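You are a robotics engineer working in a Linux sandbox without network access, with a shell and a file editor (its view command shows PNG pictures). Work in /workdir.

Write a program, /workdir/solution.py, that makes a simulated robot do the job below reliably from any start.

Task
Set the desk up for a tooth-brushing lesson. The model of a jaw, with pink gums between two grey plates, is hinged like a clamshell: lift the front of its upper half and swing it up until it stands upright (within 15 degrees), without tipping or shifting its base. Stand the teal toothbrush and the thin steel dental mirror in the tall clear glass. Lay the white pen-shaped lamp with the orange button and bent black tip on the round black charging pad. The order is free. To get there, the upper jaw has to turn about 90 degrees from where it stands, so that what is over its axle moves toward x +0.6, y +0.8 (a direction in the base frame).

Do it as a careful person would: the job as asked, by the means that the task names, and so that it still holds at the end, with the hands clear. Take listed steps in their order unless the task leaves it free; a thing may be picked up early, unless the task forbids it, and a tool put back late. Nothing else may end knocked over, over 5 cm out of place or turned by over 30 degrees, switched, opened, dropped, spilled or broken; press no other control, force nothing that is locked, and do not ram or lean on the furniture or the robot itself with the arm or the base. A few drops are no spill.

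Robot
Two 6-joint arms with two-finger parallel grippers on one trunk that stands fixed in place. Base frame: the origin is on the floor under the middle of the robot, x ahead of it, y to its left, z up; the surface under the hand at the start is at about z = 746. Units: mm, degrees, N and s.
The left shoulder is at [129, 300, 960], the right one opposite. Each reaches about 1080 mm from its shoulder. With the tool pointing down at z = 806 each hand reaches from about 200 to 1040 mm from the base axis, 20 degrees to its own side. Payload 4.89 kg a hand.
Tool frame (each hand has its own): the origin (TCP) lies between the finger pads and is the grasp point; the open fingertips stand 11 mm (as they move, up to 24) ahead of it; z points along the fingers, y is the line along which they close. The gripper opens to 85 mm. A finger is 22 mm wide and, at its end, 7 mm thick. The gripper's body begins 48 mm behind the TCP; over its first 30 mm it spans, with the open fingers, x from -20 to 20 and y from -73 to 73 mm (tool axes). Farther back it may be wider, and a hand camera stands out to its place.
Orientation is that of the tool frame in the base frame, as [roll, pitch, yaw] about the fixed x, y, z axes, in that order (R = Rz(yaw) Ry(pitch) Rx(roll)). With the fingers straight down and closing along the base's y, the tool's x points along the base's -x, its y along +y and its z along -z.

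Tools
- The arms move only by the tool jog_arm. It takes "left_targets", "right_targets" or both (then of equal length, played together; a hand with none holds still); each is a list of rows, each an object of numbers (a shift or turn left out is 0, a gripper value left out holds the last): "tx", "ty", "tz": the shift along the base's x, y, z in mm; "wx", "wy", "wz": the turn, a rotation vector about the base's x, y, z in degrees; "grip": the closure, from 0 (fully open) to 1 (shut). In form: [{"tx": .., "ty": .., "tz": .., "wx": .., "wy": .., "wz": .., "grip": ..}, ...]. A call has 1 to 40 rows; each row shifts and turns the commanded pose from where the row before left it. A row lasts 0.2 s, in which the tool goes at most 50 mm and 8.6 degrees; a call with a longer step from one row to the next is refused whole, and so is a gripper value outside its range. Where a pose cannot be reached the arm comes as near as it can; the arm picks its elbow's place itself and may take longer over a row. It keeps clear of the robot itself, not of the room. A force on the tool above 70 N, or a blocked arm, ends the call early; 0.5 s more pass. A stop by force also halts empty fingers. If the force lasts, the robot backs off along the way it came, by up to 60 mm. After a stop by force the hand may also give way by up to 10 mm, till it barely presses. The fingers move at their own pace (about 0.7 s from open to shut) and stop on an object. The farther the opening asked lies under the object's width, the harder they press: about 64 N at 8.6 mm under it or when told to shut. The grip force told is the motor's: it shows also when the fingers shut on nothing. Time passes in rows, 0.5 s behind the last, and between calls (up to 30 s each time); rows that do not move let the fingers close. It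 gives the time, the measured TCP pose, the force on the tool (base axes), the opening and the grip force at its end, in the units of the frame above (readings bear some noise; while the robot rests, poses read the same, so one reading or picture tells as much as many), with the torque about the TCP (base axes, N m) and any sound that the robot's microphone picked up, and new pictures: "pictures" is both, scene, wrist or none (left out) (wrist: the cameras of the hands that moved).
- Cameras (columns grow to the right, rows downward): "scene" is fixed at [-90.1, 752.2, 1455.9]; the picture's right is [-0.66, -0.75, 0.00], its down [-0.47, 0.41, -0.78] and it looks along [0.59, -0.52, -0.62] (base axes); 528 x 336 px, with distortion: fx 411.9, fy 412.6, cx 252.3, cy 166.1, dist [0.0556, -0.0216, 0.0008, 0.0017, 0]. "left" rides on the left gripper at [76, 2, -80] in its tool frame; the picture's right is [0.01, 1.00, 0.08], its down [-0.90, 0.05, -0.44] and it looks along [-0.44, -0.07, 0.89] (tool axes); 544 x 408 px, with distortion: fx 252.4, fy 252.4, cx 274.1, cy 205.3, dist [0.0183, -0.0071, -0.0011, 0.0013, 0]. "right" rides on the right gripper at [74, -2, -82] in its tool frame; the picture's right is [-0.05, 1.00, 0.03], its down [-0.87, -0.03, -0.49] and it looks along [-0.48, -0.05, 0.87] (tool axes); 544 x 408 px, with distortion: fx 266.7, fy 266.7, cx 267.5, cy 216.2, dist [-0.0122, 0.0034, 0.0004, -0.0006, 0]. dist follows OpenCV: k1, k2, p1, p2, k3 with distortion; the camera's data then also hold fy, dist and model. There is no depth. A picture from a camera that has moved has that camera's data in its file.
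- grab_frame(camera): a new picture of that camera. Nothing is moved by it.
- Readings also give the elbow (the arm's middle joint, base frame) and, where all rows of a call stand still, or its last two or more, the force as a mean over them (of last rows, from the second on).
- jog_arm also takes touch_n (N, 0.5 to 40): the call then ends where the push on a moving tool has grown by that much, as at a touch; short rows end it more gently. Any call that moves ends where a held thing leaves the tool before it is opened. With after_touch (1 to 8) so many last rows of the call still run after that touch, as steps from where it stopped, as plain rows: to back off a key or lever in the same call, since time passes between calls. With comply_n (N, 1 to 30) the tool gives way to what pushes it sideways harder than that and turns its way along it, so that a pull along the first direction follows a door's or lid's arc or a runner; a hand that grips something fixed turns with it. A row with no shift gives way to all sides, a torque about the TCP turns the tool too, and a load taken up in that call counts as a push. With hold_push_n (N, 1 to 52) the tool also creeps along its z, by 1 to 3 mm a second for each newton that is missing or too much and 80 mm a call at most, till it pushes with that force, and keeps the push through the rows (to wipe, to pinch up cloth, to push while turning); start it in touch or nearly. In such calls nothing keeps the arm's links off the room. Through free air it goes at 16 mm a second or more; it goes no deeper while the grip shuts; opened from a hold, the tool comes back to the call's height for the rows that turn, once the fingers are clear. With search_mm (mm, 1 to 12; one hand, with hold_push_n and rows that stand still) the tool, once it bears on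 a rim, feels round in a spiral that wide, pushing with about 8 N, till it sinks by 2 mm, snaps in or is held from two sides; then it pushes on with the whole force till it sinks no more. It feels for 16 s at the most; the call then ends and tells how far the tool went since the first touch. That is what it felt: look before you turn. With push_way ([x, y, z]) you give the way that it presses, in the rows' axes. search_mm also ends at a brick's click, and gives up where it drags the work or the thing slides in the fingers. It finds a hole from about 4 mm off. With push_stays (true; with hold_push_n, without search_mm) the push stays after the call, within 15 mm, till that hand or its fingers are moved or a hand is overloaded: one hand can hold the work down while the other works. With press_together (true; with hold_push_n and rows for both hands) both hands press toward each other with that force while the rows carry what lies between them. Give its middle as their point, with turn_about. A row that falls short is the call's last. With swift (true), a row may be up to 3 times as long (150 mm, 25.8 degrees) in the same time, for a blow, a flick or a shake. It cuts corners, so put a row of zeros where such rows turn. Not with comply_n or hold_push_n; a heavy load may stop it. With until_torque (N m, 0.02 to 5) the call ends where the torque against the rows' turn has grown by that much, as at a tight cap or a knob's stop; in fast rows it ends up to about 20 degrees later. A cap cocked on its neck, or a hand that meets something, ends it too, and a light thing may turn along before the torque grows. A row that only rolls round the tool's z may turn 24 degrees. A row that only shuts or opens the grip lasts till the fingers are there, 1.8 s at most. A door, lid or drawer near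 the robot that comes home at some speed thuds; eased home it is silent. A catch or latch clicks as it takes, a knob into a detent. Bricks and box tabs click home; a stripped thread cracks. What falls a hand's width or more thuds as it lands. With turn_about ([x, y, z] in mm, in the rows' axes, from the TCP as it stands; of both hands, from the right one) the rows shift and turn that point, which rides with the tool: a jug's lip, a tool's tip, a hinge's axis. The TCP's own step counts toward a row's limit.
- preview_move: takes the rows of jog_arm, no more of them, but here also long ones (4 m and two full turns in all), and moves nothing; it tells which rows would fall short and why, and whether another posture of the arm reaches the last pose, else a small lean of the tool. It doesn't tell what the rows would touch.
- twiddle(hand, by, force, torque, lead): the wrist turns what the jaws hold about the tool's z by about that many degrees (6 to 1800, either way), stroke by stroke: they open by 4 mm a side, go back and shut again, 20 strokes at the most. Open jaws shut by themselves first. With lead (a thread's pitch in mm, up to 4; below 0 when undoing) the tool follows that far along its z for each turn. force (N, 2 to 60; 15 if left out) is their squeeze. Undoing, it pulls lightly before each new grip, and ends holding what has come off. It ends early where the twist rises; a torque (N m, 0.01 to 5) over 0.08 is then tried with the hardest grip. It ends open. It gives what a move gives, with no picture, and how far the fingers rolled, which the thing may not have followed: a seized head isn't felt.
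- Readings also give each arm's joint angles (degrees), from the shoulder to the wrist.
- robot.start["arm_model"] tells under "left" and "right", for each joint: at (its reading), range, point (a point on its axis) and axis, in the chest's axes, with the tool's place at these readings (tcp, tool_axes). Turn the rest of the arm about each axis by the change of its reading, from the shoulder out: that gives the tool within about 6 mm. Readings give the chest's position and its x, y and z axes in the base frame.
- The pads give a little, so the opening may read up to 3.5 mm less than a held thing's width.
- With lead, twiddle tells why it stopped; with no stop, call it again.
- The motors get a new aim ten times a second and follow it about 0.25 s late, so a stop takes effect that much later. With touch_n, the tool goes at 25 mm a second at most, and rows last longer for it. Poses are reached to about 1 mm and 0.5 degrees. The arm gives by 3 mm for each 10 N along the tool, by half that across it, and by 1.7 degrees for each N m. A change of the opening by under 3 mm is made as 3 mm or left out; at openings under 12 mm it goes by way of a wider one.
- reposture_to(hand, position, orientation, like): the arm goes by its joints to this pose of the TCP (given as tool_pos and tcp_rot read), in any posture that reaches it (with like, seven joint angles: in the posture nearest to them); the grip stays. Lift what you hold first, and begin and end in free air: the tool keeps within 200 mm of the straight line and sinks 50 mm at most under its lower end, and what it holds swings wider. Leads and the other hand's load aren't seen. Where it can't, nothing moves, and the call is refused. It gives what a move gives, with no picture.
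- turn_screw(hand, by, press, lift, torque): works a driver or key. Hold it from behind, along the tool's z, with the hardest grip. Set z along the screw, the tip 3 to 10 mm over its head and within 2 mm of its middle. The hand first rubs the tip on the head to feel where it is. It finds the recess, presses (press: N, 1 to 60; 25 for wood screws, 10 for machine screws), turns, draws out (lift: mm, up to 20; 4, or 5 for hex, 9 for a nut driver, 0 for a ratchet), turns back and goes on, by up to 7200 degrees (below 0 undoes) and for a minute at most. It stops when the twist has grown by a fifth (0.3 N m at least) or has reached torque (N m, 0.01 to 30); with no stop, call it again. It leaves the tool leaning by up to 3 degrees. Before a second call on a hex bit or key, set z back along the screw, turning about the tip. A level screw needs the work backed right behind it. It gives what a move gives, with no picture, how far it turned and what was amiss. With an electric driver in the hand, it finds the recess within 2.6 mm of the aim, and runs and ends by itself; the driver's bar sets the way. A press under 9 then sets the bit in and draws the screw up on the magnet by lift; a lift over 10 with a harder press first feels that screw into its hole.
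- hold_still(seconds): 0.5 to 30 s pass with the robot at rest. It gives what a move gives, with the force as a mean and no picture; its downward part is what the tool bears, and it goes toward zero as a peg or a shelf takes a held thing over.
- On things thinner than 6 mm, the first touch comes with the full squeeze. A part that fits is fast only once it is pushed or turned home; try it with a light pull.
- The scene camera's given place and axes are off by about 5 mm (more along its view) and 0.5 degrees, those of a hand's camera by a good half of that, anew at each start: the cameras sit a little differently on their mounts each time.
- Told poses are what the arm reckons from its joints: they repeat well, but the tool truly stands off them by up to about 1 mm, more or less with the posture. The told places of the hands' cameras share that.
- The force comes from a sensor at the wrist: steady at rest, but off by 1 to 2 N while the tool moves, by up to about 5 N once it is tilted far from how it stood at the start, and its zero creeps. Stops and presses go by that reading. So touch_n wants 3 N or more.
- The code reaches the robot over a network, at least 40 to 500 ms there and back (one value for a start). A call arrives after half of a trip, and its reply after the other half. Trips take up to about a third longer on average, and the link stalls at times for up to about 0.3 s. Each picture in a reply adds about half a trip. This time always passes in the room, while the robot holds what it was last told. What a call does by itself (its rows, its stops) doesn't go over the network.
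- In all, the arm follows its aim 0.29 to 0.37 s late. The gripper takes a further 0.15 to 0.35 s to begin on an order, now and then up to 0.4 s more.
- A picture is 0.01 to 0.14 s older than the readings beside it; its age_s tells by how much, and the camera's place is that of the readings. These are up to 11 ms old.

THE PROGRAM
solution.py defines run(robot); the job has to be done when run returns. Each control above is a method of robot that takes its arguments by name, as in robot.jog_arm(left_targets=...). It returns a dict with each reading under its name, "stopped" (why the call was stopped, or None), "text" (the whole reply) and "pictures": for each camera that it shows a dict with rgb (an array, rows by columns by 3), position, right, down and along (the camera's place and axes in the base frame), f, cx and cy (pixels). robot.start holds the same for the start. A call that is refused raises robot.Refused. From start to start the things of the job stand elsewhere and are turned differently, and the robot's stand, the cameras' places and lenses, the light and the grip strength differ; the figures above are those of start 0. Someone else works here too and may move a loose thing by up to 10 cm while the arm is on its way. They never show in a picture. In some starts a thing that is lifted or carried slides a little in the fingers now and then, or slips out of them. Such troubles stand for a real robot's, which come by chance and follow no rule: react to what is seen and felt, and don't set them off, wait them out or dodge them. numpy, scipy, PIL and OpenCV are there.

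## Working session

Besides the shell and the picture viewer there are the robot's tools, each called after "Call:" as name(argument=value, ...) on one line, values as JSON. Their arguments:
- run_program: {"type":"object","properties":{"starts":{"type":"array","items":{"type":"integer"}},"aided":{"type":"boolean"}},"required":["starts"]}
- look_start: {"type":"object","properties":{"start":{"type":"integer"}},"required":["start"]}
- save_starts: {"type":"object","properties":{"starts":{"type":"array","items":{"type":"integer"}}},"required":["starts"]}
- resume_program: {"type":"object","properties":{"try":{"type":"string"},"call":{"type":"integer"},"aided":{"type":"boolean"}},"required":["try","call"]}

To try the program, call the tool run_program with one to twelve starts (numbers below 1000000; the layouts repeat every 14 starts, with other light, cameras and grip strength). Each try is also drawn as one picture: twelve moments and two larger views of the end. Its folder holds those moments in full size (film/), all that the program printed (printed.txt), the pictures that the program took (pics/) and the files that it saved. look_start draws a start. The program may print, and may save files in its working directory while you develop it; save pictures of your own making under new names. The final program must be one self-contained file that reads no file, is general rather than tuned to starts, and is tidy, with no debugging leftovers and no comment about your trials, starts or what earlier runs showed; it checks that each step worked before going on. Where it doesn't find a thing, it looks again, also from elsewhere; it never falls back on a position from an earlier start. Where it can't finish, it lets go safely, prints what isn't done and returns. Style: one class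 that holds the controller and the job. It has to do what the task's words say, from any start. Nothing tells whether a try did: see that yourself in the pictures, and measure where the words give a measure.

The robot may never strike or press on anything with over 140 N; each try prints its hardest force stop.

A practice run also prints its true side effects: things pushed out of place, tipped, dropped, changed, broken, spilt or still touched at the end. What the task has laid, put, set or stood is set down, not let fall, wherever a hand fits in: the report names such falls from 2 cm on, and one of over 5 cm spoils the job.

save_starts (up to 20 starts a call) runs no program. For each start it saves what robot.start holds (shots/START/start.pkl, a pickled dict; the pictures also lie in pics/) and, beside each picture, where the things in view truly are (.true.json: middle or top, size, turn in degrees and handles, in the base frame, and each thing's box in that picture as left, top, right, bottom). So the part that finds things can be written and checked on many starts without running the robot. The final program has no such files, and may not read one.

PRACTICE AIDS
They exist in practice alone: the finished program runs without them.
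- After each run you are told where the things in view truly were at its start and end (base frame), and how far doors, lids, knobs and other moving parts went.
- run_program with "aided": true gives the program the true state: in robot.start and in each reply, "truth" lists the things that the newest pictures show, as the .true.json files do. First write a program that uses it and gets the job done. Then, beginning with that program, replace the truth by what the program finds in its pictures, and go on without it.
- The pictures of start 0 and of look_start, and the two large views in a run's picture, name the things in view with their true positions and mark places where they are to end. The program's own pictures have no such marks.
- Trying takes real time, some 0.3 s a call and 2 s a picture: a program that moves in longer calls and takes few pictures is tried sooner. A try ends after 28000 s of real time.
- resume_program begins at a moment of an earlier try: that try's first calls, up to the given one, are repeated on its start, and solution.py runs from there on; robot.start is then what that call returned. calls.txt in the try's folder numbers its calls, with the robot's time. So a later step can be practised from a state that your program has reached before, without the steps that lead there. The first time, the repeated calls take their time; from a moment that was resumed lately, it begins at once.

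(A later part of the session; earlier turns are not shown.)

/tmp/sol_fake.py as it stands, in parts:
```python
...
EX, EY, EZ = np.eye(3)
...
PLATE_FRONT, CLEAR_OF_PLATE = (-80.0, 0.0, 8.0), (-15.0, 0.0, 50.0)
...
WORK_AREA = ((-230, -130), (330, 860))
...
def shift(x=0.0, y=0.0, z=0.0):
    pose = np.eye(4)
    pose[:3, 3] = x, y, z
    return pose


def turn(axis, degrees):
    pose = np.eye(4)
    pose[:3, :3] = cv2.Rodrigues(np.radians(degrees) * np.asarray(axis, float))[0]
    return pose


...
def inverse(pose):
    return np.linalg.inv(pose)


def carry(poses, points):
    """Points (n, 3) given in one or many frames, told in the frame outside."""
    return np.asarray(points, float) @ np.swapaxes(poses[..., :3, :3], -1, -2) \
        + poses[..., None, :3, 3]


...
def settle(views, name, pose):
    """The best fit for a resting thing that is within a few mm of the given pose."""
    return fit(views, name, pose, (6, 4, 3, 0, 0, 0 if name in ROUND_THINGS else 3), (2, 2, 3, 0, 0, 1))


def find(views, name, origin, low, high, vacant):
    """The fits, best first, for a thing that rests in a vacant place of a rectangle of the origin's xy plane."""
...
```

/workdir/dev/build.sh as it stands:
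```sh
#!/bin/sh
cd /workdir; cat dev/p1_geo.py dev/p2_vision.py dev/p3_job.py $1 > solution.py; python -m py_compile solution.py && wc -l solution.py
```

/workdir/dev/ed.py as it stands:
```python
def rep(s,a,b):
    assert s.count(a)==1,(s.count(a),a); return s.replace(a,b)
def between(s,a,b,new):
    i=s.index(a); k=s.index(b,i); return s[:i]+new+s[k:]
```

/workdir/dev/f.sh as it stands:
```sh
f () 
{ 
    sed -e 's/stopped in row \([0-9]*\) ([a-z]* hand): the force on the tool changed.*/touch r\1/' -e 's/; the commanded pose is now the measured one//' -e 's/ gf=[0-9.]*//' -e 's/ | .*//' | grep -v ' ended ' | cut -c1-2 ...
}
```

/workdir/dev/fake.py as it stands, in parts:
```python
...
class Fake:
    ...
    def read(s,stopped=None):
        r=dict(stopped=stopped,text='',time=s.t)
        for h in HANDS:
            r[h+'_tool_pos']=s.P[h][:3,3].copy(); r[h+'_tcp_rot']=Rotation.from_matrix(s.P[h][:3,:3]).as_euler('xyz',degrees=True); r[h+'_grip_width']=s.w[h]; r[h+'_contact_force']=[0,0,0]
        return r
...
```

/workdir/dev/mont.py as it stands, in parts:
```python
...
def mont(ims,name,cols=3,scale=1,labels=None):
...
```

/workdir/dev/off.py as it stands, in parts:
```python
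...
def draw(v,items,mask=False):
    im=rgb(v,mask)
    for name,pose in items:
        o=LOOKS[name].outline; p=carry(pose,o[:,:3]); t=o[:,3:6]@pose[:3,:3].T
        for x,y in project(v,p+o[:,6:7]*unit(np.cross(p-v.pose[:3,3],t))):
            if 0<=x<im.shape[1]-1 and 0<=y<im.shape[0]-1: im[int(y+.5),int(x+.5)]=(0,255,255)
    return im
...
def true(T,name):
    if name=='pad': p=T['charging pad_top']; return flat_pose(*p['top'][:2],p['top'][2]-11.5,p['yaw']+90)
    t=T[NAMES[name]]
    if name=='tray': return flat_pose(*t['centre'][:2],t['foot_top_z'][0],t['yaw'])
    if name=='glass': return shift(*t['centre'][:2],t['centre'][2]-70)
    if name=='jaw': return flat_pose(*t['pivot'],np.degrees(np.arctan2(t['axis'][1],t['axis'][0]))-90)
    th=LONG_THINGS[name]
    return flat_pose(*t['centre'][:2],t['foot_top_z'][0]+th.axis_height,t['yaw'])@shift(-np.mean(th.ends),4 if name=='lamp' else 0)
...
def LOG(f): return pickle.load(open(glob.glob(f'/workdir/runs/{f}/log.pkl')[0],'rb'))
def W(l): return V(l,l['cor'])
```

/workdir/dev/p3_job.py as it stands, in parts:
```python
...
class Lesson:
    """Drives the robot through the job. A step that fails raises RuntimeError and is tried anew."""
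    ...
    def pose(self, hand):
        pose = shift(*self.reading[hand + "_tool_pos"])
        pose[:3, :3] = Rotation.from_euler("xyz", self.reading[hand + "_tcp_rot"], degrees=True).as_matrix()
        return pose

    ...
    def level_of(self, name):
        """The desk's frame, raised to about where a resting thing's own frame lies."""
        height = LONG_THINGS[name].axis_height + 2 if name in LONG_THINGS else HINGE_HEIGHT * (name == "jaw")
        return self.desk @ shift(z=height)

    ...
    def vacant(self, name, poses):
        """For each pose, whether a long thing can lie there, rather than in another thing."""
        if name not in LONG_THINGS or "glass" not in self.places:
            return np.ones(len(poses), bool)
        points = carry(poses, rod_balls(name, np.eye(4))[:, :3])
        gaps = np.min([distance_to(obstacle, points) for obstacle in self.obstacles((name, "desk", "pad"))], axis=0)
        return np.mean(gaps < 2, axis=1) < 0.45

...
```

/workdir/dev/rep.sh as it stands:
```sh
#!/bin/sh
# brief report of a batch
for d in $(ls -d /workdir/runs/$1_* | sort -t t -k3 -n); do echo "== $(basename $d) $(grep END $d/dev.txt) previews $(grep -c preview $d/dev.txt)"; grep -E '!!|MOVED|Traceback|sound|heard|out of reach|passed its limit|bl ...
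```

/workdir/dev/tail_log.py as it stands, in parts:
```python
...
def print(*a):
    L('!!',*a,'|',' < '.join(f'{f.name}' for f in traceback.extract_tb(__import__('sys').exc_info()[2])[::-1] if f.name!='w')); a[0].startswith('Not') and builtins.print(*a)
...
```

Call:
run_program(starts=[46,48,53,54,55], aided=true)

```text
start 46: the program ran to its end; ended at 1253 s after 617 calls; force stops 0; side effects: none; picture: runs/017_start46/film.png
truly, at the start (base frame, mm): upper jaw middle [842.0, -436.0, 802.0], turned to -0.0 degrees (shut 0.0, open 95.0); toothbrush middle [933.0, -336.0, 762.0], turned -3.0 degrees; tall glass middle [899.0, -681.0, 824.0], turned -41.0 degrees; mouth mirror middle [1096.0, -252.0, 762.0], turned 38.0 degrees; curing light middle [714.0, -581.0, 765.0], turned -29.0 degrees; charging pad top [602.0, -699.0, 766.0], turned -140.0 degrees
truly, at the end (base frame, mm): upper jaw middle [845.0, -489.0, 850.0], turned to 89.4 degrees (shut 0.0, open 95.0); toothbrush middle [904.0, -692.0, 853.0], turned 53.0 degrees; tall glass middle [899.0, -681.0, 824.0], turned -41.0 degrees; mouth mirror middle [897.0, -670.0, 838.0], turned 84.0 degrees; curing light middle [587.0, -705.0, 777.0], turned -134.0 degrees; charging pad top [602.0, -699.0, 766.0], turned -140.0 degrees; bath lid middle [397.0, -875.0, 950.0], turned -140.0 degrees; curing light button middle [591.0, -707.0, 789.0], slid to -0.0 (shut 0.0, open 2.0); ultrasonic bath middle [397.0, -875.0, 844.0], turned -140.0 degrees; charging pad middle [602.0, -699.0, 760.0], turned -140.0 degrees; ultrasonic bath timer knob middle [309.0, -823.0, 786.0], turned to 0.0 degrees (shut 0.0, open 270.0)
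truly, parts that move: upper jaw turns from 0 (shut) to 95 (open) degrees: -0 at the start, -0 to 89.4 on the way, 89.4 at the end; curing light button slides from 0 (shut) to 2 (open) mm: -0 at the start, -0 to -0 on the way, -0 at the end; wax heat dial turns from 0 (shut) to 120 (open) degrees: 0 at the start, 0 to 0 on the way, 0 at the end; mixer start button slides from 0 (shut) to 2 (open) mm: -0 at the start, -0 to -0 on the way, -0 at the end; mixing time dial turns from -50 (shut) to 50 (open) degrees: -50 at the start, -50 to -50 on the way, -50 at the end; capsule mixer hood turns from 0 (shut) to 85 (open) degrees: -0 at the start, -0 to -0 on the way, -0 at the end; sterilising start button slides from 0 (shut) to 2 (open) mm: -0 at the start, -0 to -0 on the way, -0 at the end; sterilising box drawer slides from 0 (shut) to 125 (open) mm: 0 at the start, 0 to 0 on the way, 0 at the end

start 48: the program ran to its end; ended at 795 s after 406 calls; force stops 0; side effects: none; picture: runs/017_start48/film.png
truly, at the start (base frame, mm): upper jaw middle [450.0, 233.0, 807.0], turned to -0.0 degrees (shut 0.0, open 95.0); toothbrush middle [345.0, 325.0, 767.0], turned 91.0 degrees; tall glass middle [561.0, 73.0, 829.0], turned -131.0 degrees; mouth mirror middle [425.0, 599.0, 767.0], turned 110.0 degrees; curing light middle [445.0, 138.0, 770.0], turned 8.0 degrees; charging pad top [512.0, -108.0, 771.0], turned -86.0 degrees; microwave time dial middle [468.0, 863.0, 1076.0], turned to 0.0 degrees (shut 0.0, open 330.0); microwave start button middle [479.0, 842.0, 968.0], slid to -0.0 (shut 0.0, open 2.0); curing light button middle [443.0, 141.0, 783.0], slid to -0.0 (shut 0.0, open 2.0); microwave stop button middle [476.0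, 885.0, 968.0], slid to -0.0 (shut 0.0, open 2.0); charging pad middle [512.0, -108.0, 765.0], turned -86.0 degrees; jaw model middle [458.0, 233.0, 784.0], turned -87.0 degrees; sterilising start button middle [714.0, 504.0, 867.0], slid to -0.0 (shut 0.0, open 2.0); bath lid middle [535.0, -377.0, 955.0], turned -86.0 degrees; instrument tray middle [397.0, 604.0, 766.0], turned -173.0 degrees
truly, at the end (base frame, mm): upper jaw middle [504.0, 236.0, 855.0], turned to 86.9 degrees (shut 0.0, open 95.0); toothbrush middle [566.0, 65.0, 858.0], turned -30.0 degrees; tall glass middle [561.0, 73.0, 829.0], turned -131.0 degrees; mouth mirror middle [549.0, 83.0, 843.0], turned 168.0 degrees; curing light middle [513.0, -124.0, 782.0], turned -75.0 degrees; charging pad top [512.0, -108.0, 771.0], turned -86.0 degrees; bath lid middle [535.0, -377.0, 955.0], turned -86.0 degrees; ultrasonic bath middle [535.0, -377.0, 849.0], turned -86.0 degrees; ultrasonic bath timer knob middle [441.0, -418.0, 791.0], turned to 0.0 degrees (shut 0.0, open 270.0); jaw model middle [463.0, 234.0, 784.0], turned -87.0 degrees; ultrasonic bath power button middle [452.0, -479.0, 785.0], slid to -0.0 (shut 0.0, open 2.0); cement capsule middle [509.0, 365.0, 766.0], turned 169.0 degrees; mixer start button middle [686.0, 297.0, 824.0], slid to -0.0 (shut 0.0, open 2.0); mixing time dial middle [675.0, 391.0, 829.0], turned to -50.0 degrees (shut -50.0, open 50.0); cement capsule middle [493.0, 439.0, 766.0], turned -151.0 degrees; cement capsule middle [616.0, 322.0, 766.0], turned -141.0 degrees
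truly, parts that move: upper jaw turns from 0 (shut) to 95 (open) degrees: -0 at the start, -0 to 86.9 on the way, 86.9 at the end; microwave time dial turns from 0 (shut) to 330 (open) degrees: 0 at the start, 0 to 0 on the way, 0 at the end; microwave start button slides from 0 (shut) to 2 (open) mm: -0 at the start, -0 to -0 on the way, -0 at the end; curing light button slides from 0 (shut) to 2 (open) mm: -0 at the start, -0 to 0.1 on the way, -0 at the end; microwave stop button slides from 0 (shut) to 2 (open) mm: -0 at the start, -0 to -0 on the way, -0 at the end; sterilising start button slides from 0 (shut) to 2 (open) mm: -0 at the start, -0 to -0 on the way, -0 at the end; mixing time dial turns from -50 (shut) to 50 (open) degrees: -50 at the start, -50 to -50 on the way, -50 at the end; sterilising box drawer slides from 0 (shut) to 125 (open) mm: 0 at the start, 0 to 0 on the way, 0 at the end

start 53: the program ran to its end; ended at 639 s after 322 calls; force stops 0; side effects: none; picture: runs/017_start53/film.png
truly, at the start (base frame, mm): upper jaw middle [496.0, 152.0, 794.0], turned to -0.0 degrees (shut 0.0, open 95.0); toothbrush middle [421.0, 248.0, 754.0], turned -105.0 degrees; tall glass middle [719.0, 12.0, 817.0], turned 157.0 degrees; mouth mirror middle [546.0, 510.0, 754.0], turned 80.0 degrees; curing light middle [535.0, 64.0, 758.0], turned -3.0 degrees; charging pad top [501.0, -196.0, 758.0], turned -96.0 degrees; plaster study model middle [823.0, -199.0, 1420.0], turned -91.0 degrees; cement capsule middle [577.0, 283.0, 754.0], turned 143.0 degrees
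truly, at the end (base frame, mm): upper jaw middle [548.0, 157.0, 843.0], turned to 91.4 degrees (shut 0.0, open 95.0); toothbrush middle [730.0, 24.0, 845.0], turned 85.0 degrees; tall glass middle [719.0, 12.0, 817.0], turned 157.0 degrees; mouth mirror middle [720.0, 9.0, 829.0], turned -48.0 degrees; curing light middle [488.0, -184.0, 769.0], turned 156.0 degrees; charging pad top [501.0, -196.0, 758.0], turned -96.0 degrees; bath lid middle [477.0, -465.0, 942.0], turned -96.0 degrees; jaw model middle [504.0, 153.0, 772.0], turned -86.0 degrees; cement capsule middle [577.0, 283.0, 754.0], turned 143.0 degrees; ultrasonic bath middle [477.0, -465.0, 837.0], turned -96.0 degrees; cement capsule middle [633.0, 333.0, 754.0], turned -178.0 degrees
truly, parts that move: upper jaw turns from 0 (shut) to 95 (open) degrees: -0 at the start, -0 to 91.4 on the way, 91.4 at the end; sterilising start button slides from 0 (shut) to 2 (open) mm: -0 at the start, -0 to -0 on the way, -0 at the end; microwave start button slides from 0 (shut) to 2 (open) mm: -0 at the start, -0 to -0 on the way, -0 at the end; mixing time dial turns from -50 (shut) to 50 (open) degrees: -50 at the start, -50 to -50 on the way, -50 at the end; microwave time dial turns from 0 (shut) to 330 (open) degrees: 0 at the start, 0 to 0 on the way, 0 at the end; sterilising box drawer slides from 0 (shut) to 125 (open) mm: 0 at the start, 0 to 0 on the way, 0 at the end; mixer start button slides from 0 (shut) to 2 (open) mm: -0 at the start, -0 to -0 on the way, -0 at the end; capsule mixer hood turns from 0 (shut) to 85 (open) degrees: -0 at the start, -0 to -0 on the way, -0 at the end

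start 54: the program ran to its end; ended at 582 s after 308 calls; force stops 0; side effects: none; picture: runs/017_start54/film.png
truly, at the start (base frame, mm): upper jaw middle [413.0, 182.0, 805.0], turned to -0.0 degrees (shut 0.0, open 95.0); toothbrush middle [412.0, 294.0, 765.0], turned -155.0 degrees; tall glass middle [641.0, 47.0, 827.0], turned -51.0 degrees; mouth mirror middle [410.0, 525.0, 765.0], turned 86.0 degrees; curing light middle [480.0, 37.0, 768.0], turned 164.0 degrees; charging pad top [483.0, -151.0, 769.0], turned -87.0 degrees; microwave start button middle [481.0, 800.0, 966.0], slid to -0.0 (shut 0.0, open 2.0); curing light button middle [480.0, 33.0, 781.0], slid to -0.0 (shut 0.0, open 2.0); sterilising start button middle [705.0, 455.0, 865.0], slid to -0.0 (shut 0.0, open 2.0); instrument tray middle [391.0, 533.0, 764.0], turned -174.0 degrees; cement capsule middle [538.0, 392.0, 764.0], turned -169.0 degrees; mixing time dial middle [662.0, 343.0, 827.0], turned to -50.0 degrees (shut -50.0, open 50.0); cement capsule middle [539.0, 360.0, 764.0], turned -169.0 degrees; charging pad middle [483.0, -151.0, 763.0], turned -87.0 degrees; jaw model middle [421.0, 185.0, 782.0], turned -68.0 degrees; cement capsule middle [581.0, 322.0, 764.0], turned -175.0 degrees
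truly, at the end (base frame, mm): upper jaw middle [460.0, 201.0, 853.0], turned to 93.7 degrees (shut 0.0, open 95.0); toothbrush middle [647.0, 45.0, 856.0], turned 151.0 degrees; tall glass middle [641.0, 47.0, 827.0], turned -51.0 degrees; mouth mirror middle [629.0, 60.0, 841.0], turned 134.0 degrees; curing light middle [462.0, -157.0, 780.0], turned -143.0 degrees; charging pad top [482.0, -151.0, 769.0], turned -87.0 degrees; bath lid middle [497.0, -420.0, 953.0], turned -87.0 degrees; ultrasonic bath middle [497.0, -420.0, 847.0], turned -87.0 degrees; curing light button middle [466.0, -159.0, 792.0], slid to -0.0 (shut 0.0, open 2.0); mixing time dial middle [662.0, 343.0, 827.0], turned to -50.0 degrees (shut -50.0, open 50.0); sterilising start button middle [705.0, 455.0, 865.0], slid to -0.0 (shut 0.0, open 2.0); cement capsule middle [538.0, 392.0, 764.0], turned -169.0 degrees; cement capsule middle [539.0, 360.0, 764.0], turned -169.0 degrees; cement capsule middle [511.0, 273.0, 764.0], turned -141.0 degrees; ultrasonic bath timer knob middle [402.0, -458.0, 789.0], turned to 0.0 degrees (shut 0.0, open 270.0); cement capsule middle [581.0, 322.0, 764.0], turned -175.0 degrees
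truly, parts that move: upper jaw turns from 0 (shut) to 95 (open) degrees: -0 at the start, -0 to 93.7 on the way, 93.7 at the end; microwave start button slides from 0 (shut) to 2 (open) mm: -0 at the start, -0 to -0 on the way, -0 at the end; curing light button slides from 0 (shut) to 2 (open) mm: -0 at the start, -0 to -0 on the way, -0 at the end; sterilising start button slides from 0 (shut) to 2 (open) mm: -0 at the start, -0 to -0 on the way, -0 at the end; mixing time dial turns from -50 (shut) to 50 (open) degrees: -50 at the start, -50 to -50 on the way, -50 at the end; sterilising box drawer slides from 0 (shut) to 125 (open) mm: 0 at the start, 0 to 0 on the way, 0 at the end; mixer start button slides from 0 (shut) to 2 (open) mm: -0 at the start, -0 to -0 on the way, -0 at the end; capsule mixer hood turns from 0 (shut) to 85 (open) degrees: -0 at the start, -0 to -0 on the way, -0 at the end

start 55: the program ran to its end; ended at 605 s after 306 calls; force stops 0; side effects: none; picture: runs/017_start55/film.png
truly, at the start (base frame, mm): upper jaw middle [480.0, 180.0, 805.0], turned to -0.0 degrees (shut 0.0, open 95.0); toothbrush middle [426.0, 339.0, 764.0], turned -166.0 degrees; tall glass middle [566.0, 34.0, 827.0], turned -111.0 degrees; mouth mirror middle [509.0, 529.0, 764.0], turned -110.0 degrees; curing light middle [424.0, -34.0, 768.0], turned -12.0 degrees; charging pad top [500.0, -171.0, 768.0], turned -94.0 degrees; curing light button middle [423.0, -30.0, 781.0], slid to -0.0 (shut 0.0, open 2.0); charging pad middle [500.0, -171.0, 763.0], turned -94.0 degrees; bath lid middle [482.0, -440.0, 952.0], turned -94.0 degrees
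truly, at the end (base frame, mm): upper jaw middle [523.0, 154.0, 853.0], turned to 81.9 degrees (shut 0.0, open 95.0); toothbrush middle [566.0, 28.0, 856.0], turned 131.0 degrees; tall glass middle [565.0, 34.0, 827.0], turned -111.0 degrees; mouth mirror middle [563.0, 49.0, 841.0], turned 80.0 degrees; curing light middle [518.0, -176.0, 779.0], turned -11.0 degrees; charging pad top [500.0, -171.0, 768.0], turned -94.0 degrees; bath lid middle [482.0, -440.0, 952.0], turned -94.0 degrees; ultrasonic bath middle [482.0, -440.0, 847.0], turned -94.0 degrees; instrument tray middle [492.0, 536.0, 764.0], turned 167.0 degrees; curing light button middle [518.0, -172.0, 792.0], slid to -0.0 (shut 0.0, open 2.0); charging pad middle [500.0, -171.0, 763.0], turned -94.0 degrees
truly, parts that move: upper jaw turns from 0 (shut) to 95 (open) degrees: -0 at the start, -0 to 82 on the way, 81.9 at the end; curing light button slides from 0 (shut) to 2 (open) mm: -0 at the start, -0 to -0 on the way, -0 at the end; microwave start button slides from 0 (shut) to 2 (open) mm: -0 at the start, -0 to -0 on the way, -0 at the end; sterilising start button slides from 0 (shut) to 2 (open) mm: -0 at the start, -0 to -0 on the way, -0 at the end; mixing time dial turns from -50 (shut) to 50 (open) degrees: -50 at the start, -50 to -50 on the way, -50 at the end; sterilising box drawer slides from 0 (shut) to 125 (open) mm: 0 at the start, 0 to 0 on the way, 0 at the end; mixer start button slides from 0 (shut) to 2 (open) mm: -0 at the start, -0 to -0 on the way, -0 at the end; capsule mixer hood turns from 0 (shut) to 85 (open) degrees: -0 at the start, -0 to -0 on the way, -0 at the end
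```

```bash
cd /workdir; dev/rep.sh 017 150 30 | grep -v 'injected\|heard'; grep ROLL runs/017_*/dev.txt; . dev/f.sh; for s in 48 55; do grep -A8 -m1 'measure_jaw' runs/017_start$s/dev.txt | f | cut -c1-130;  grep -A9 'measure_jaw [3-6]' runs/017_start$s/dev.txt | f | cut -c1-130; done
```

```text
== 017_start46 END t 1252.7 cpu 146 pics 152 previews 0
      1    !! DROP lamp False [-49.3 158.5  99.3]
      1    !! DROP mirror False [-24.5 610.1  58.1]
      1    [117] t=269.9 right ask=nan w=0.0 gf=22.9 pos=[905.2, -344.8, 882.0] F=[1.1, -2.4, 2.0] stopped in row 16 (right hand): the held thing left the too
      1 !! Setback: stopped in row 16 (right hand): the held thing left the tool; the commanded pose is now the measured one | follow < approach < hand_over <
      4 !! Setback: the mirror is not to be seen | locate < pick < stand < <lambda> < attempt
      1    !! DROP toothbrush True [-65.  279.9 323.5]
      1    MOVED toothbrush [767.0, -436.0, 844.0] -164.0 -> [725.0, -407.0, 762.0] -122.0 tilt 1 calls 527..530
== 017_start48 END t 795.1 cpu 94 pics 81 previews 0
      1    MOVED curing light [445.0, 138.0, 770.0] 8.0 -> [504.0, 152.0, 770.0] 8.0 tilt 0 calls 31..34
      1 !! Setback: the lamp is no longer where it was | confirm < pick < lay_lamp < attempt
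      1    MOVED curing light [504.0, 152.0, 770.0] 8.0 -> [521.0, 156.0, 770.0] 8.0 tilt 0 calls 34..37
      1    !! DROP lamp False [ 73.7 272.2  99.8]
      1 !! Setback: the lamp does not lie on the pad with its button up | lay_lamp < attempt
      1    MOVED jaw model [459.0, 233.0, 784.0] -87.0 -> [463.0, 234.0, 784.0] -87.0 tilt 0 calls 180..193
      1    !! DROP mirror False [-21.1 597.3 100.1]
      1 !! Setback: the mirror is no longer where it was | confirm < pick < stand < <lambda> < attempt
      1    !! DROP toothbrush True [-24.2 153.5 317.8]
      1    MOVED mouth mirror [555.0, 87.0, 843.0] 120.0 -> [549.0, 83.0, 843.0] 168.0 tilt 97 calls 344..356
== 017_start53 END t 639.2 cpu 82 pics 69 previews 0
      1    !! DROP lamp False [-22.8 234.5  99.9]
      1    !! DROP mirror False [-24.4 598.3 124.7]
      1    !! DROP toothbrush True [166.2 251.6 343.2]
      1    MOVED mouth mirror [711.0, 20.0, 831.0] 137.0 -> [720.0, 9.0, 829.0] -48.0 tilt 105 calls 223..243
      1 !! Setback: the toothbrush is not to be seen | locate < pick < stand < <lambda> < attempt
== 017_start54 END t 581.6 cpu 75 pics 62 previews 6
      1    [43] t=90.7 right ask=nan w=0.0 gf=43.2 pos=[508.1, 24.3, 823.7] F=[0.5, 0.4, -0.4] stopped in row 6 (right hand): the held thing left the tool; th
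      1 !! Setback: stopped in row 6 (right hand): the held thing left the tool; the commanded pose is now the measured one | follow < pick < lay_lamp < attem
      1    !! DROP lamp False [ 38.1 208.7  96.6]
      1 !! Setback: the fingers missed the mirror | pick < stand < <lambda> < attempt
      1    MOVED mouth mirror [410.0, 525.0, 765.0] 86.0 -> [391.0, 549.0, 765.0] 86.0 tilt 0 calls 86..97
      1    !! DROP mirror True [ 33.8 229.1 223.7]
      1    MOVED instrument tray [391.0, 533.0, 764.0] -174.0 -> [387.0, 534.0, 764.0] -174.0 tilt 0 calls 103..213
      1    MOVED jaw model [421.0, 185.0, 782.0] -68.0 -> [417.0, 184.0, 782.0] -68.0 tilt 0 calls 284..295
== 017_start55 END t 604.5 cpu 76 pics 62 previews 0
      1    !! DROP lamp False [-74.5 187.8  96.8]
      1    MOVED jaw model [487.0, 175.0, 782.0] -122.0 -> [490.0, 174.0, 782.0] -122.0 tilt 0 calls 71..82
      1    MOVED mouth mirror [509.0, 529.0, 764.0] -110.0 -> [488.0, 550.0, 764.0] -110.0 tilt 0 calls 107..110
      1 !! Setback: the mirror is no longer where it was | confirm < pick < stand < <lambda> < attempt
      1    !! DROP mirror True [ 68.  273.6 303.1]
      1    !! DROP toothbrush False [-75.3 481.5  87.5]
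runs/017_start48/dev.txt:ROLL 270
runs/017_start48/dev.txt:ROLL 270
runs/017_start48/dev.txt:ROLL 270
runs/017_start53/dev.txt:ROLL 90
[163] t=331.7 p32 measure_jaw 0.0 -0.0 [('jaw', 0.83)]
[166] t=339.6 p33 confirm jaw [('jaw', 0.76)] [-1.9  0.8  1.6 -0.1]
   [167] t=341.1 left ask=73 w=73.2 pos=[400.7, 230.9, 870.5] F=[-0.3, -0.1, -0.3]  
   [170] t=348.1 left ask=0 w=58.0 pos=[416.6, 231.8, 820.9] F=[-1.0, -0.1, -0.1]  
   [172] t=357.7 left ask=73 w=73.6 pos=[454.5, 233.8, 872.8] F=[0.2, -0.3, 1.2]  
[180] t=367.2 p35 inspect jaw True [('lower jaw', 0.9)] [0.3 1.1 0.2 0.2]
[180] t=367.2 p35 measure_jaw 44.0 44.2 [('lower jaw', 0.9)]
   [183] t=372.6 left ask=73 w=73.2 pos=[469.1, 235.0, 919.2] F=[-0.4, -0.3, -0.2]  
   [186] t=379.7 left ask=0 w=58.0 pos=[445.7, 233.5, 873.3] F=[-0.3, 0.1, -0.3]  
[180] t=367.2 p35 measure_jaw 44.0 44.2 [('lower jaw', 0.9)]
   [183] t=372.6 left ask=73 w=73.2 pos=[469.1, 235.0, 919.2] F=[-0.4, -0.3, -0.2]  
   [186] t=379.7 left ask=0 w=58.0 pos=[445.7, 233.5, 873.3] F=[-0.3, 0.1, -0.3]  
   [188] t=389.7 left ask=73 w=73.6 pos=[513.7, 237.0, 891.1] F=[-0.2, -0.3, 1.3]  
   MOVED jaw model [459.0, 233.0, 784.0] -87.0 -> [463.0, 234.0, 784.0] -87.0 tilt 0 calls 180..193
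[196] t=400.0 p37 inspect jaw True [('lower jaw', 0.9)] [-0.1  1.4  0.1  0.4]
[196] t=400.0 p37 measure_jaw 87.0 86.9 [('lower jaw', 0.9)]
[202] t=407.1 p39 inspect mirror True [('mirror', 0.53)] [-0.3 -0.2  0.3  0.1]
[205] t=411.6 p40 confirm mirror [('mirror', 0.6)] [ 0.1 -0.5  2.4 -0.4]
[68] t=145.2 p15 measure_jaw 0.0 -0.0 [('jaw', 0.84)]
[71] t=151.8 p16 confirm jaw [('jaw', 0.74)] [-3.3 -2.1 -0.7  0.4]
   [72] t=153.8 left ask=73 w=73.2 pos=[435.8, 205.2, 868.0] F=[-0.2, 0.9, -0.2]  
   [75] t=161.2 left ask=0 w=58.1 pos=[449.7, 197.5, 817.4] F=[-0.7, 1.1, 0.0]  
   [77] t=171.7 left ask=73 w=73.7 pos=[482.4, 177.2, 871.6] F=[0.2, -0.5, -0.8]  
   MOVED jaw model [487.0, 175.0, 782.0] -122.0 -> [490.0, 174.0, 782.0] -122.0 tilt 0 calls 71..82
[85] t=181.7 p18 inspect jaw True [('lower jaw', 0.9)] [-2.2 -1.6  0.5  0.3]
[85] t=181.7 p18 measure_jaw 43.0 43.4 [('lower jaw', 0.9)]
   [88] t=188.3 left ask=73 w=73.2 pos=[492.8, 170.2, 916.7] F=[0.3, 1.0, -0.8]  
[85] t=181.7 p18 measure_jaw 43.0 43.4 [('lower jaw', 0.9)]
   [88] t=188.3 left ask=73 w=73.2 pos=[492.8, 170.2, 916.7] F=[0.3, 1.0, -0.8]  
   [91] t=195.9 left ask=0 w=58.1 pos=[473.0, 182.9, 870.2] F=[-0.4, 2.1, -0.7]  
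   [93] t=206.2 left ask=73 w=73.7 pos=[524.4, 150.9, 892.1] F=[0.5, -0.4, -0.2]  
[101] t=217.0 p20 inspect jaw True [('lower jaw', 0.9)] [-1.4 -1.6  0.  -0.5]
[101] t=217.0 p20 measure_jaw 82.0 81.9 [('lower jaw', 0.9)]
[107] t=224.9 p22 inspect mirror True [('mirror', 0.58)] [ 1.5 -0.3 -0.3 -0.4]
   MOVED mouth mirror [509.0, 529.0, 764.0] -110.0 -> [488.0, 550.0, 764.0] -110.0 tilt 0 calls 107..110
[110] t=229.8 p23 confirm mirror [('mirror', 0.08)] False
```

```bash
cd /workdir/dev; python - <<'E'
from ed import *
s=open('p3_job.py').read()
s=between(s,"        leads = np.interp(angles","    def plan_swing","""        leads = np.interp(angles - angles[0], (0, 2, 50, 90), (0, 3, 6.5, 4.5))
        pushes = np.interp(angles, (30, 80), (0, 4)) * (leads > 0)
        return np.array([self.places["jaw"] @ turn(EY, angle) @ shift(*PLATE_FRONT + push * EX) @ turn(EY, lead) @ hold
                         for angle, lead, push in zip(angles, leads, pushes)])

""")
open('p3_job.py','w').write(s)
E
cd /workdir; sed -i 's/^RAD=.*/RAD=lambda a:np.interp(a,(30,80),(0,4))/' dev/tail_jaw.py; dev/build.sh dev/tail_jaw.py; . dev/f.sh; sed -n '/^   \[117\]/,/measure_load/p' runs/017_start46/dev.txt | f | cut -c1-140;  sed -n '/DROP lamp/,/inspect jaw/p' runs/017_start48/dev.txt | f | cut -c1-140
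```

```text
1464 solution.py
   [117] t=269.9 right ask=nan w=0.0 pos=[905.2, -344.8, 882.0] F=[1.1, -2.4, 2.0] stopped in row 16 (right hand): the held thing left the t
!! Setback: stopped in row 16 (right hand): the held thing left the tool
   [118] t=271.5 right ask=12 w=12.1 pos=[905.1, -344.8, 882.1] F=[0.7, -2.2, 2.0]  
[132] t=296.3 p28 inspect mirror False [('mirror', 0.39)] [16.2 30.3  4.3  9. ]
[169] t=381.9 p38 inspect mirror False [('mirror', 0.43)] False
[181] t=401.1 p42 inspect mirror False [('mirror', 0.41)] False
!! Setback: the mirror is not to be seen
[187] t=410.1 p44 inspect glass True [('glass', 0.56)] [ 1.1  3.  -0.3  0. ]
[190] t=413.4 p45 stands_in_glass mirror False [('glass', 0.56), ('standing mirror', 0.29)]
[223] t=493.3 p55 inspect mirror False [('mirror', 0.47)] False
[235] t=505.4 p59 inspect mirror False [('mirror', 0.52)] False
!! Setback: the mirror is not to be seen
[241] t=516.4 p61 inspect glass True [('glass', 0.59)] [1.1 3.2 0.1 0. ]
[244] t=521.5 p62 stands_in_glass mirror False [('glass', 0.59), ('standing mirror', 0.22)]
[276] t=581.5 p72 inspect mirror False [('mirror', 0.41)] False
[288] t=599.8 p76 inspect mirror False [('mirror', 0.43)] False
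!! Setback: the mirror is not to be seen
[294] t=611.5 p78 inspect glass True [('glass', 0.59)] [ 1.2  3.  -0.5  0. ]
[297] t=616.2 p79 stands_in_glass mirror False [('glass', 0.59), ('standing mirror', 0.26)]
[330] t=690.0 p89 inspect mirror False [('mirror', 0.39)] False
[342] t=713.5 p93 inspect mirror False [('mirror', 0.39)] False
!! Setback: the mirror is not to be seen
[348] t=721.9 p95 inspect glass True [('glass', 0.55)] [ 1.1  3.  -0.2  0. ]
[351] t=725.1 p96 stands_in_glass mirror False [('glass', 0.55), ('standing mirror', 0.27)]
[384] t=786.9 p106 inspect mirror False [('mirror', 0.22)] False
[396] t=803.1 p110 inspect mirror True [('mirror', 0.56)] [ 0.4 -0.   4.3 -1.2]
[399] t=812.8 p111 confirm mirror [('mirror', 0.67)] [ 1.8 -0.9  1.   0.2]
   [400] t=815.1 right ask=20 w=19.9 pos=[912.1, -289.3, 825.2] F=[-0.4, -0.2, 0.9]  
   [403] t=821.9 right ask=nan w=19.9 pos=[912.0, -288.5, 777.6] F=[-0.1, -0.2, 1.8] touch r11
   [404] t=823.7 right ask=0 w=6.6 pos=[911.9, -288.5, 777.8] F=[0.0, 0.0, 1.7]  
[412] t=844.8 p113 measure_load mirror right [0.53, 0.48] axis [-56.9  -0.1   7. ] centre [10.5 -0.2 11.4] err [ 1.3  0.8 -0.2]
   !! DROP lamp False [ 73.7 272.2  99.8]
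!! Setback: injected: the held thing left the tool
   [60] t=127.6 right ask=12 w=12.0 pos=[563.6, 171.7, 858.4] F=[-1.3, 1.3, -1.8]  
[68] t=143.3 p18 inspect lamp True [('lamp', 0.77)] [ 0.5 -8.3  2.8 -0.2]
ROLL 270
[73] t=154.1 p19 confirm lamp [('held lamp', 0.79)] [-0.5 -7.8  3.8 -0.5]
   [74] t=156.0 left ask=42 w=42.4 pos=[565.7, 188.1, 828.2] F=[-0.2, -0.2, -0.1]  
   [77] t=162.3 left ask=nan w=42.4 pos=[564.2, 188.3, 780.8] F=[0.3, 0.2, 0.4] touch r10
   [78] t=163.8 left ask=0 w=24.0 pos=[564.4, 188.0, 782.4] F=[-0.7, -0.2, 4.2]  
[85] t=178.2 p21 measure_load lamp left [0.55, 0.55] axis [57.3 -0.3 -1.6] centre [30.6  0.6  9.8] err [-1.5  5.4  0.4]
   [86] t=180.5 right ask=38 w=38.4 pos=[618.2, 179.5, 1040.1] F=[1.8, -0.3, 2.4]  
   [91] t=188.4 right ask=0 w=22.0 pos=[657.4, 207.4, 955.8] F=[0.7, -0.1, 2.9]  
   [92] t=190.1 left ask=38 w=38.4 pos=[614.6, 245.6, 952.6] F=[1.1, -0.4, 3.7]  
   [97] t=203.4 right ask=nan w=22.0 pos=[490.0, -41.1, 801.1] F=[0.2, 0.1, 0.8] touch r12
   [98] t=204.9 right ask=38 w=38.4 pos=[490.2, -41.1, 802.2] F=[0.7, 0.0, 0.6]  
[106] t=214.4 p23 inspect lamp True [('lamp', 0.69)] [-0.9 -4.3  0.3  0. ]
ROLL 270
!! Setback: the lamp does not lie on the pad with its button up
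[112] t=220.1 p25 inspect lamp True [('lamp', 0.68)] [-1.5 -4.3 -0.6  0.1]
ROLL 270
[117] t=231.5 p26 confirm lamp [('held lamp', 0.76)] [ 6.2 -2.9 -0.9 -0. ]
   [118] t=233.4 left ask=42 w=42.0 pos=[508.0, -94.1, 839.2] F=[0.2, -0.3, 0.4]  
   [121] t=239.9 left ask=nan w=42.0 pos=[511.5, -101.2, 791.8] F=[-0.1, 0.0, 0.9] touch r11
   [122] t=241.8 left ask=0 w=22.0 pos=[511.2, -101.4, 793.7] F=[-0.6, 0.6, 5.2]  
[130] t=260.8 p28 measure_load lamp left [0.6, 0.48] axis [-57.3  -0.   -0. ] centre [-24.    0.7  11.9] err [-0.1 -0.3  3. ]
   [131] t=263.3 right ask=38 w=38.0 pos=[508.2, 241.9, 973.4] F=[2.3, -0.5, 2.4]  
   [137] t=277.3 right ask=0 w=24.0 pos=[549.4, 304.9, 900.2] F=[1.2, -1.9, 2.5]  
   [138] t=278.8 left ask=38 w=38.4 pos=[488.0, 322.5, 895.4] F=[1.1, -0.1, 3.0]  
   [145] t=299.8 right ask=nan w=24.0 pos=[494.5, -39.9, 797.2] F=[0.1, 0.4, 0.5] touch r5
   [146] t=301.3 right ask=40 w=40.4 pos=[494.6, -39.9, 797.3] F=[0.2, 0.5, 1.0]  
[157] t=323.3 p30 inspect lamp True [('lamp', 0.85)] [-1.2  0.4 -1.9 -0.5]
[163] t=331.7 p32 inspect jaw True [('jaw', 0.83)] [-0.3  0.  -0.1  0.1]
```

Call:
resume_program(try="013_start51", call=131, aided=true)

```text
start 51: the program ran to its end; ended at 302 s after 10 calls; force stops 0; side effects: none; picture: runs/018_start51/film.png
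truly, at the start (base frame, mm): upper jaw middle [463.0, 179.0, 794.0], turned to -0.0 degrees (shut 0.0, open 95.0); toothbrush middle [455.0, 357.0, 754.0], turned 119.0 degrees; tall glass middle [603.0, 32.0, 816.0], turned 166.0 degrees; mouth mirror middle [442.0, 557.0, 754.0], turned 61.0 degrees; curing light middle [413.0, 70.0, 757.0], turned -10.0 degrees; charging pad top [500.0, -151.0, 758.0], turned -89.0 degrees; microwave time dial middle [522.0, 821.0, 1063.0], turned to 0.0 degrees (shut 0.0, open 330.0); microwave start button middle [532.0, 799.0, 955.0], slid to -0.0 (shut 0.0, open 2.0); curing light button middle [412.0, 74.0, 770.0], slid to -0.0 (shut 0.0, open 2.0); microwave stop button middle [531.0, 843.0, 955.0], slid to -0.0 (shut 0.0, open 2.0); charging pad middle [500.0, -151.0, 752.0], turned -89.0 degrees; jaw model middle [470.0, 184.0, 771.0], turned -57.0 degrees; bath lid middle [505.0, -421.0, 942.0], turned -89.0 degrees
truly, at the end (base frame, mm): upper jaw middle [506.0, 212.0, 842.0], turned to 90.3 degrees (shut 0.0, open 95.0); toothbrush middle [455.0, 357.0, 754.0], turned 119.0 degrees; tall glass middle [603.0, 32.0, 816.0], turned 166.0 degrees; mouth mirror middle [442.0, 557.0, 754.0], turned 61.0 degrees; curing light middle [521.0, -154.0, 769.0], turned -1.0 degrees; charging pad top [500.0, -151.0, 758.0], turned -89.0 degrees; jaw model middle [470.0, 189.0, 771.0], turned -58.0 degrees; cement capsule middle [581.0, 273.0, 753.0], turned -122.0 degrees; cement capsule middle [534.0, 335.0, 753.0], turned 153.0 degrees; cement capsule middle [574.0, 357.0, 753.0], turned -171.0 degrees; mixer start button middle [702.0, 241.0, 811.0], slid to -0.0 (shut 0.0, open 2.0); cement capsule middle [574.0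, 389.0, 753.0], turned -171.0 degrees; mixing time dial middle [696.0, 336.0, 816.0], turned to -50.0 degrees (shut -50.0, open 50.0); wax heat dial middle [732.0, 97.0, 773.0], turned to 0.0 degrees (shut 0.0, open 120.0); capsule mixer hood middle [787.0, 292.0, 860.0], turned to -0.0 degrees (shut 0.0, open 85.0); capsule mixer middle [770.0, 292.0, 799.0], turned -89.0 degrees
truly, parts that move: upper jaw turns from 0 (shut) to 95 (open) degrees: -0 at the start, -0 to 90.3 on the way, 90.3 at the end; microwave time dial turns from 0 (shut) to 330 (open) degrees: 0 at the start, 0 to 0 on the way, 0 at the end; microwave start button slides from 0 (shut) to 2 (open) mm: -0 at the start, -0 to -0 on the way, -0 at the end; curing light button slides from 0 (shut) to 2 (open) mm: -0 at the start, -0 to -0 on the way, -0 at the end; microwave stop button slides from 0 (shut) to 2 (open) mm: -0 at the start, -0 to -0 on the way, -0 at the end; mixer start button slides from 0 (shut) to 2 (open) mm: -0 at the start, -0 to -0 on the way, -0 at the end; wax heat dial turns from 0 (shut) to 120 (open) degrees: 0 at the start, 0 to 0 on the way, 0 at the end; mixing time dial turns from -50 (shut) to 50 (open) degrees: -50 at the start, -50 to -50 on the way, -50 at the end
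[-85.15   0.06  13.71] [ 0.69 -0.   -0.72] [-1.9, -1.5, 3.4] [-0.06, 0.59, 0.18]
10 10.9 [505.0, 211.0, 792.0] 0 [469.0, 189.0, 771.0] [ 0.31 -0.08  2.4 ] [-0.03 -0.53 -0.03] None
20 21.2 [504.0, 211.0, 792.0] 0 [469.0, 189.0, 771.0] [ 0.53 -1.04  3.7 ] [ 0.26 -0.33  0.04] None
30 31.0 [504.0, 211.0, 792.0] 0 [469.0, 189.0, 771.0] [-0.45 -1.84  1.9 ] [ 0.27 -0.44 -0.08] None
40 41.0 [504.0, 210.0, 792.0] 0 [469.0, 188.0, 771.0] [-2.16  1.83  8.6 ] [-0.09 -0.41  0.09] None
50 51.8 [504.0, 210.0, 792.0] 0 [469.0, 188.0, 771.0] [-1.53 -0.93  8.1 ] [ 0.4  -0.25 -0.01] None
60 61.4 [504.0, 211.0, 792.0] 0 [469.0, 189.0, 771.0] [0.  0.  5.7] [ 0.18 -0.23 -0.02] None
70 70.8 [505.0, 211.0, 792.0] 0 [469.0, 189.0, 771.0] [ 0.79 -2.5   7.8 ] [ 0.23 -0.17 -0.02] None
80 80.5 [505.0, 211.0, 792.0] 0 [470.0, 189.0, 771.0] [ 2.4  -1.63 11.  ] [ 0.37  0.27 -0.07] None
90 90.2 [505.0, 211.0, 792.0] 0 [470.0, 189.0, 771.0] [ 3.86 -1.37 12.5 ] [ 0.24  0.06 -0.23] None
open 90.3 [505.0, 211.0, 792.0] 0 [470.0, 189.0, 771.0] [1.93 0.44 0.  ] [-0.07  0.21  0.03] None
```

```bash
cd /workdir/dev; cat off.py; cat mont.py
```

```text
import pickle, time, glob, sys
exec(open('/workdir/dev/p1_geo.py').read()+open('/workdir/dev/p2_vision.py').read())
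from mont import mont
np.set_printoptions(suppress=True,precision=1,linewidth=200)
ARMS={'left':Record(base=np.array([60,420,960.]),side=-1),'right':Record(base=np.array([60,-420,960.]),side=1)}
def tool(read,h):
    p=shift(*read[h+'_tool_pos']); p[:3,:3]=Rotation.from_euler('xyz',read[h+'_tcp_rot'],degrees=True).as_matrix(); return p
def balls(read):
    out=[]
    for h in HANDS:
        m,r=arm_balls(ARMS[h],tool(read,h)[None],gripper_balls(read[h+'_grip_width'])); out.append(np.column_stack([m[0],r]))
    return np.vstack(out)
def V(l,cor=None):
    v=make_view(l['cam'],l['pic'],(cor or {}).get(l['cam'],np.eye(4)),balls(l['read'])); v.l=l; return v
def rgb(v,mask=False): return np.clip((np.exp(v.colour)-10)*(0.5+0.5*v.clear[...,None] if mask else 1),0,255).astype(np.uint8)
def draw(v,items,mask=False):
    im=rgb(v,mask)
    for name,pose in items:
        o=LOOKS[name].outline; p=carry(pose,o[:,:3]); t=o[:,3:6]@pose[:3,:3].T
        for x,y in project(v,p+o[:,6:7]*unit(np.cross(p-v.pose[:3,3],t))):
            if 0<=x<im.shape[1]-1 and 0<=y<im.shape[0]-1: im[int(y+.5),int(x+.5)]=(0,255,255)
    return im
NAMES={'lamp':'curing light','toothbrush':'toothbrush','mirror':'mouth mirror','glass':'tall glass','jaw':'upper jaw','tray':'instrument tray'}
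def true(T,name):
    if name=='pad': p=T['charging pad_top']; return flat_pose(*p['top'][:2],p['top'][2]-11.5,p['yaw']+90)
    t=T[NAMES[name]]
    if name=='tray': return flat_pose(*t['centre'][:2],t['foot_top_z'][0],t['yaw'])
    if name=='glass': return shift(*t['centre'][:2],t['centre'][2]-70)
    if name=='jaw': return flat_pose(*t['pivot'],np.degrees(np.arctan2(t['axis'][1],t['axis'][0]))-90)
    th=LONG_THINGS[name]
    return flat_pose(*t['centre'][:2],t['foot_top_z'][0]+th.axis_height,t['yaw'])@shift(-np.mean(th.ends),4 if name=='lamp' else 0)
def err(name,pose,tr):
    m=shift(*LOOKS[name].outline[:,:3].mean(0)); d=inverse(tr@m)@pose@m; return np.r_[d[:3,3],0 if name=='glass' else yaw_of(d)]
def load(f):
    f=glob.glob(f'/workdir/runs/{f}/log.pkl')[0]; L=pickle.load(open(f,'rb'))
    return L,pickle.load(open('/workdir/dev/cache/'+f.split('/')[-2]+'_cal.pkl','rb'))
def crop(v,items,centre,mm=110,size=400,dots=True):
    c=project(v,centre); r=mm*v.lens[0,0]/np.linalg.norm(centre-v.pose[:3,3]); s=size/(2*r)
    M=np.array([[s,0,size/2-s*c[0]],[0,s,size/2-s*c[1]]]); im=cv2.warpAffine(rgb(v),M,(size,size),flags=cv2.INTER_CUBIC)
    im=np.clip(im*(200/max(np.percentile(im,97),30)),0,255).astype(np.uint8)
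    for name,pose in items if dots else ():
        o=LOOKS[name].outline; p=carry(pose,o[:,:3]); t=o[:,3:6]@pose[:3,:3].T
        for x,y in project(v,p+o[:,6:7]*unit(np.cross(p-v.pose[:3,3],t)))*s+M[:,2]:
            if 0<=x<size and 0<=y<size: cv2.circle(im,(int(x+.5),int(y+.5)),1,(0,255,255),-1)
    return im
RUNS=['003_start0','004_start1','004_start2','004_start4','004_start8','004_start11','004_start12']
def loadt(f):
    L,c=load(f); return L,pickle.load(open(f'/workdir/dev/cache/{f}_true.pkl','rb'))
def tune(name,make,x0,steps,data,rounds=3,refit=None):
    """data: list of [views,pose]"""
    x=np.array(x0,float)
    def sc(x,blur):
        LOOKS[name].outline=make(*x); return np.mean([agreement(vs,name,p[None],blur)[0] for vs,p in data])
    for r in range(rounds):
        blur=1.5 if r==0 else 0
        for it in range(3):
            for i in range(len(x)):
                c=x[i]+steps[i]*np.arange(-4,5)/(1+r); s=[sc(np.r_[x[:i],a,x[i+1:]],blur) for a in c]; x[i]=c[np.argmax(s)]
        print(x,round(sc(x,0),3))
        if refit:
            for d in data: d[1]=fit(d[0],name,d[1],*refit).pose
    return x
def LOG(f): return pickle.load(open(glob.glob(f'/workdir/runs/{f}/log.pkl')[0],'rb'))
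def W(l): return V(l,l['cor'])
import numpy as np, cv2
from PIL import Image
def mont(ims,name,cols=3,scale=1,labels=None):
    ims=[cv2.resize(np.ascontiguousarray(i),None,fx=scale,fy=scale,interpolation=cv2.INTER_CUBIC if scale>1 else cv2.INTER_AREA) for i in ims]
    ims=[np.dstack([i]*3) if i.ndim==2 else i for i in ims]
    H=max(i.shape[0] for i in ims);W=max(i.shape[1] for i in ims)
    M=np.zeros((H*((len(ims)+cols-1)//cols),W*cols,3),np.uint8)
    for k,i in enumerate(ims):
        M[k//cols*H:k//cols*H+i.shape[0],k%cols*W:k%cols*W+i.shape[1]]=i
        cv2.putText(M,str(k) if labels is None else str(labels[k]),(k%cols*W+3,k//cols*H+14),0,0.45,(255,255,0),1)
    Image.fromarray(M).save(name)
```

```bash
cd /workdir/dev; cat > t20.py <<'E'
exec(open('off.py').read()); exec(open('p3_job.py').read())
L=LOG('017_start46')
print(L[28]['T']['mouth mirror'],L[28]['T']['toothbrush'])
tr=true(L[28]['T'],'mirror')
ims=[]
for i in (25,26,27,28,109,110):
    v=W(L[i]); ims.append(draw(v,[('mirror',tr)] if i%2 else [],True)); print(i,L[i]['cam'],settle([v],'mirror',tr).score,np.linalg.norm(v.pose[:3,3]-tr[:3,3]))
mont(ims,'m1.png',3,0.9)
j=Lesson.__new__(Lesson); j.desk=L[28]['desk']; j.places=L[28]['places']; j.capsules=[]; j.jaw_angle=89; j.in_glass={}
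for idx in ((25,26),(27,28),range(29,35),range(46,52),range(63,69),range(80,86),range(97,103)):
    vs=[W(L[i]) for i in idx]; r=find(vs,'mirror',j.level_of('mirror'),*WORK_AREA,j.vacant)
    print(idx,round(settle(vs,'mirror',tr).score,2),j.vacant('mirror',tr[None]),[(round(float(x.score),2),carry(inverse(j.desk)@x.pose,[75*EX])[0,:2].round().tolist()) for x in r])
print(carry(inverse(j.desk)@tr,[75*EX]))
E
python t20.py
```

```text
{'name': 'mouth mirror', 'centre': [918.0, -300.0, 765.0], 'size': [150.0, 21.0, 7.0], 'yaw': 119.0, 'tilt': 6, 'foot_top_z': [753.0, 777.0]} {'name': 'toothbrush', 'centre': [933.0, -336.0, 762.0], 'size': [180.0, 12.0, 15.0], 'yaw': -3.0, 'tilt': 0, 'foot_top_z': [754.0, 769.0]}
25 right 0.4852991716108305 249.4757098827215
26 right 0.526971404929291 240.96153053035658
27 right 0.27778660680090167 261.46792104738904
28 right 0.5279516599229866 226.573976346869
109 right 0.5364547774895791 244.7198466952391
110 right 0.7125227560704047 224.43096955455928
(25, 26) 0.36 [ True] [(0.38, [5.0, 648.0]), (0.37, [-159.0, 442.0]), (0.36, [-98.0, 494.0]), (0.24, [-63.0, 452.0])]
(27, 28) 0.39 [ True] [(0.39, [-97.0, 492.0]), (0.37, [4.0, 646.0]), (0.36, [4.0, 646.0]), (0.35, [15.0, 700.0])]
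range(29, 35) 0.24 [ True] [(0.32, [-161.0, 570.0]), (0.26, [-97.0, 499.0]), (0.22, [24.0, 499.0]), (0.05, [-17.0, 94.0])]
range(46, 52) 0.22 [ True] [(0.3, [-160.0, 571.0]), (0.24, [-79.0, 588.0]), (0.23, [-97.0, 498.0]), (0.21, [16.0, 500.0])]
range(63, 69) 0.19 [ True] [(0.34, [5.0, 649.0]), (0.28, [-162.0, 571.0]), (0.23, [-80.0, 588.0]), (0.23, [-97.0, 501.0])]
range(80, 86) 0.18 [ True] [(0.33, [6.0, 649.0]), (0.23, [-96.0, 500.0]), (0.21, [23.0, 16.0]), (0.06, [-15.0, 102.0])]
range(97, 103) 0.21 [ True] [(0.24, [23.0, 17.0]), (0.22, [-97.0, 492.0]), (0.21, [-24.0, 10.0]), (0.04, [-2.0, 91.0])]
[[-97.1 493.5   1.2]]
```

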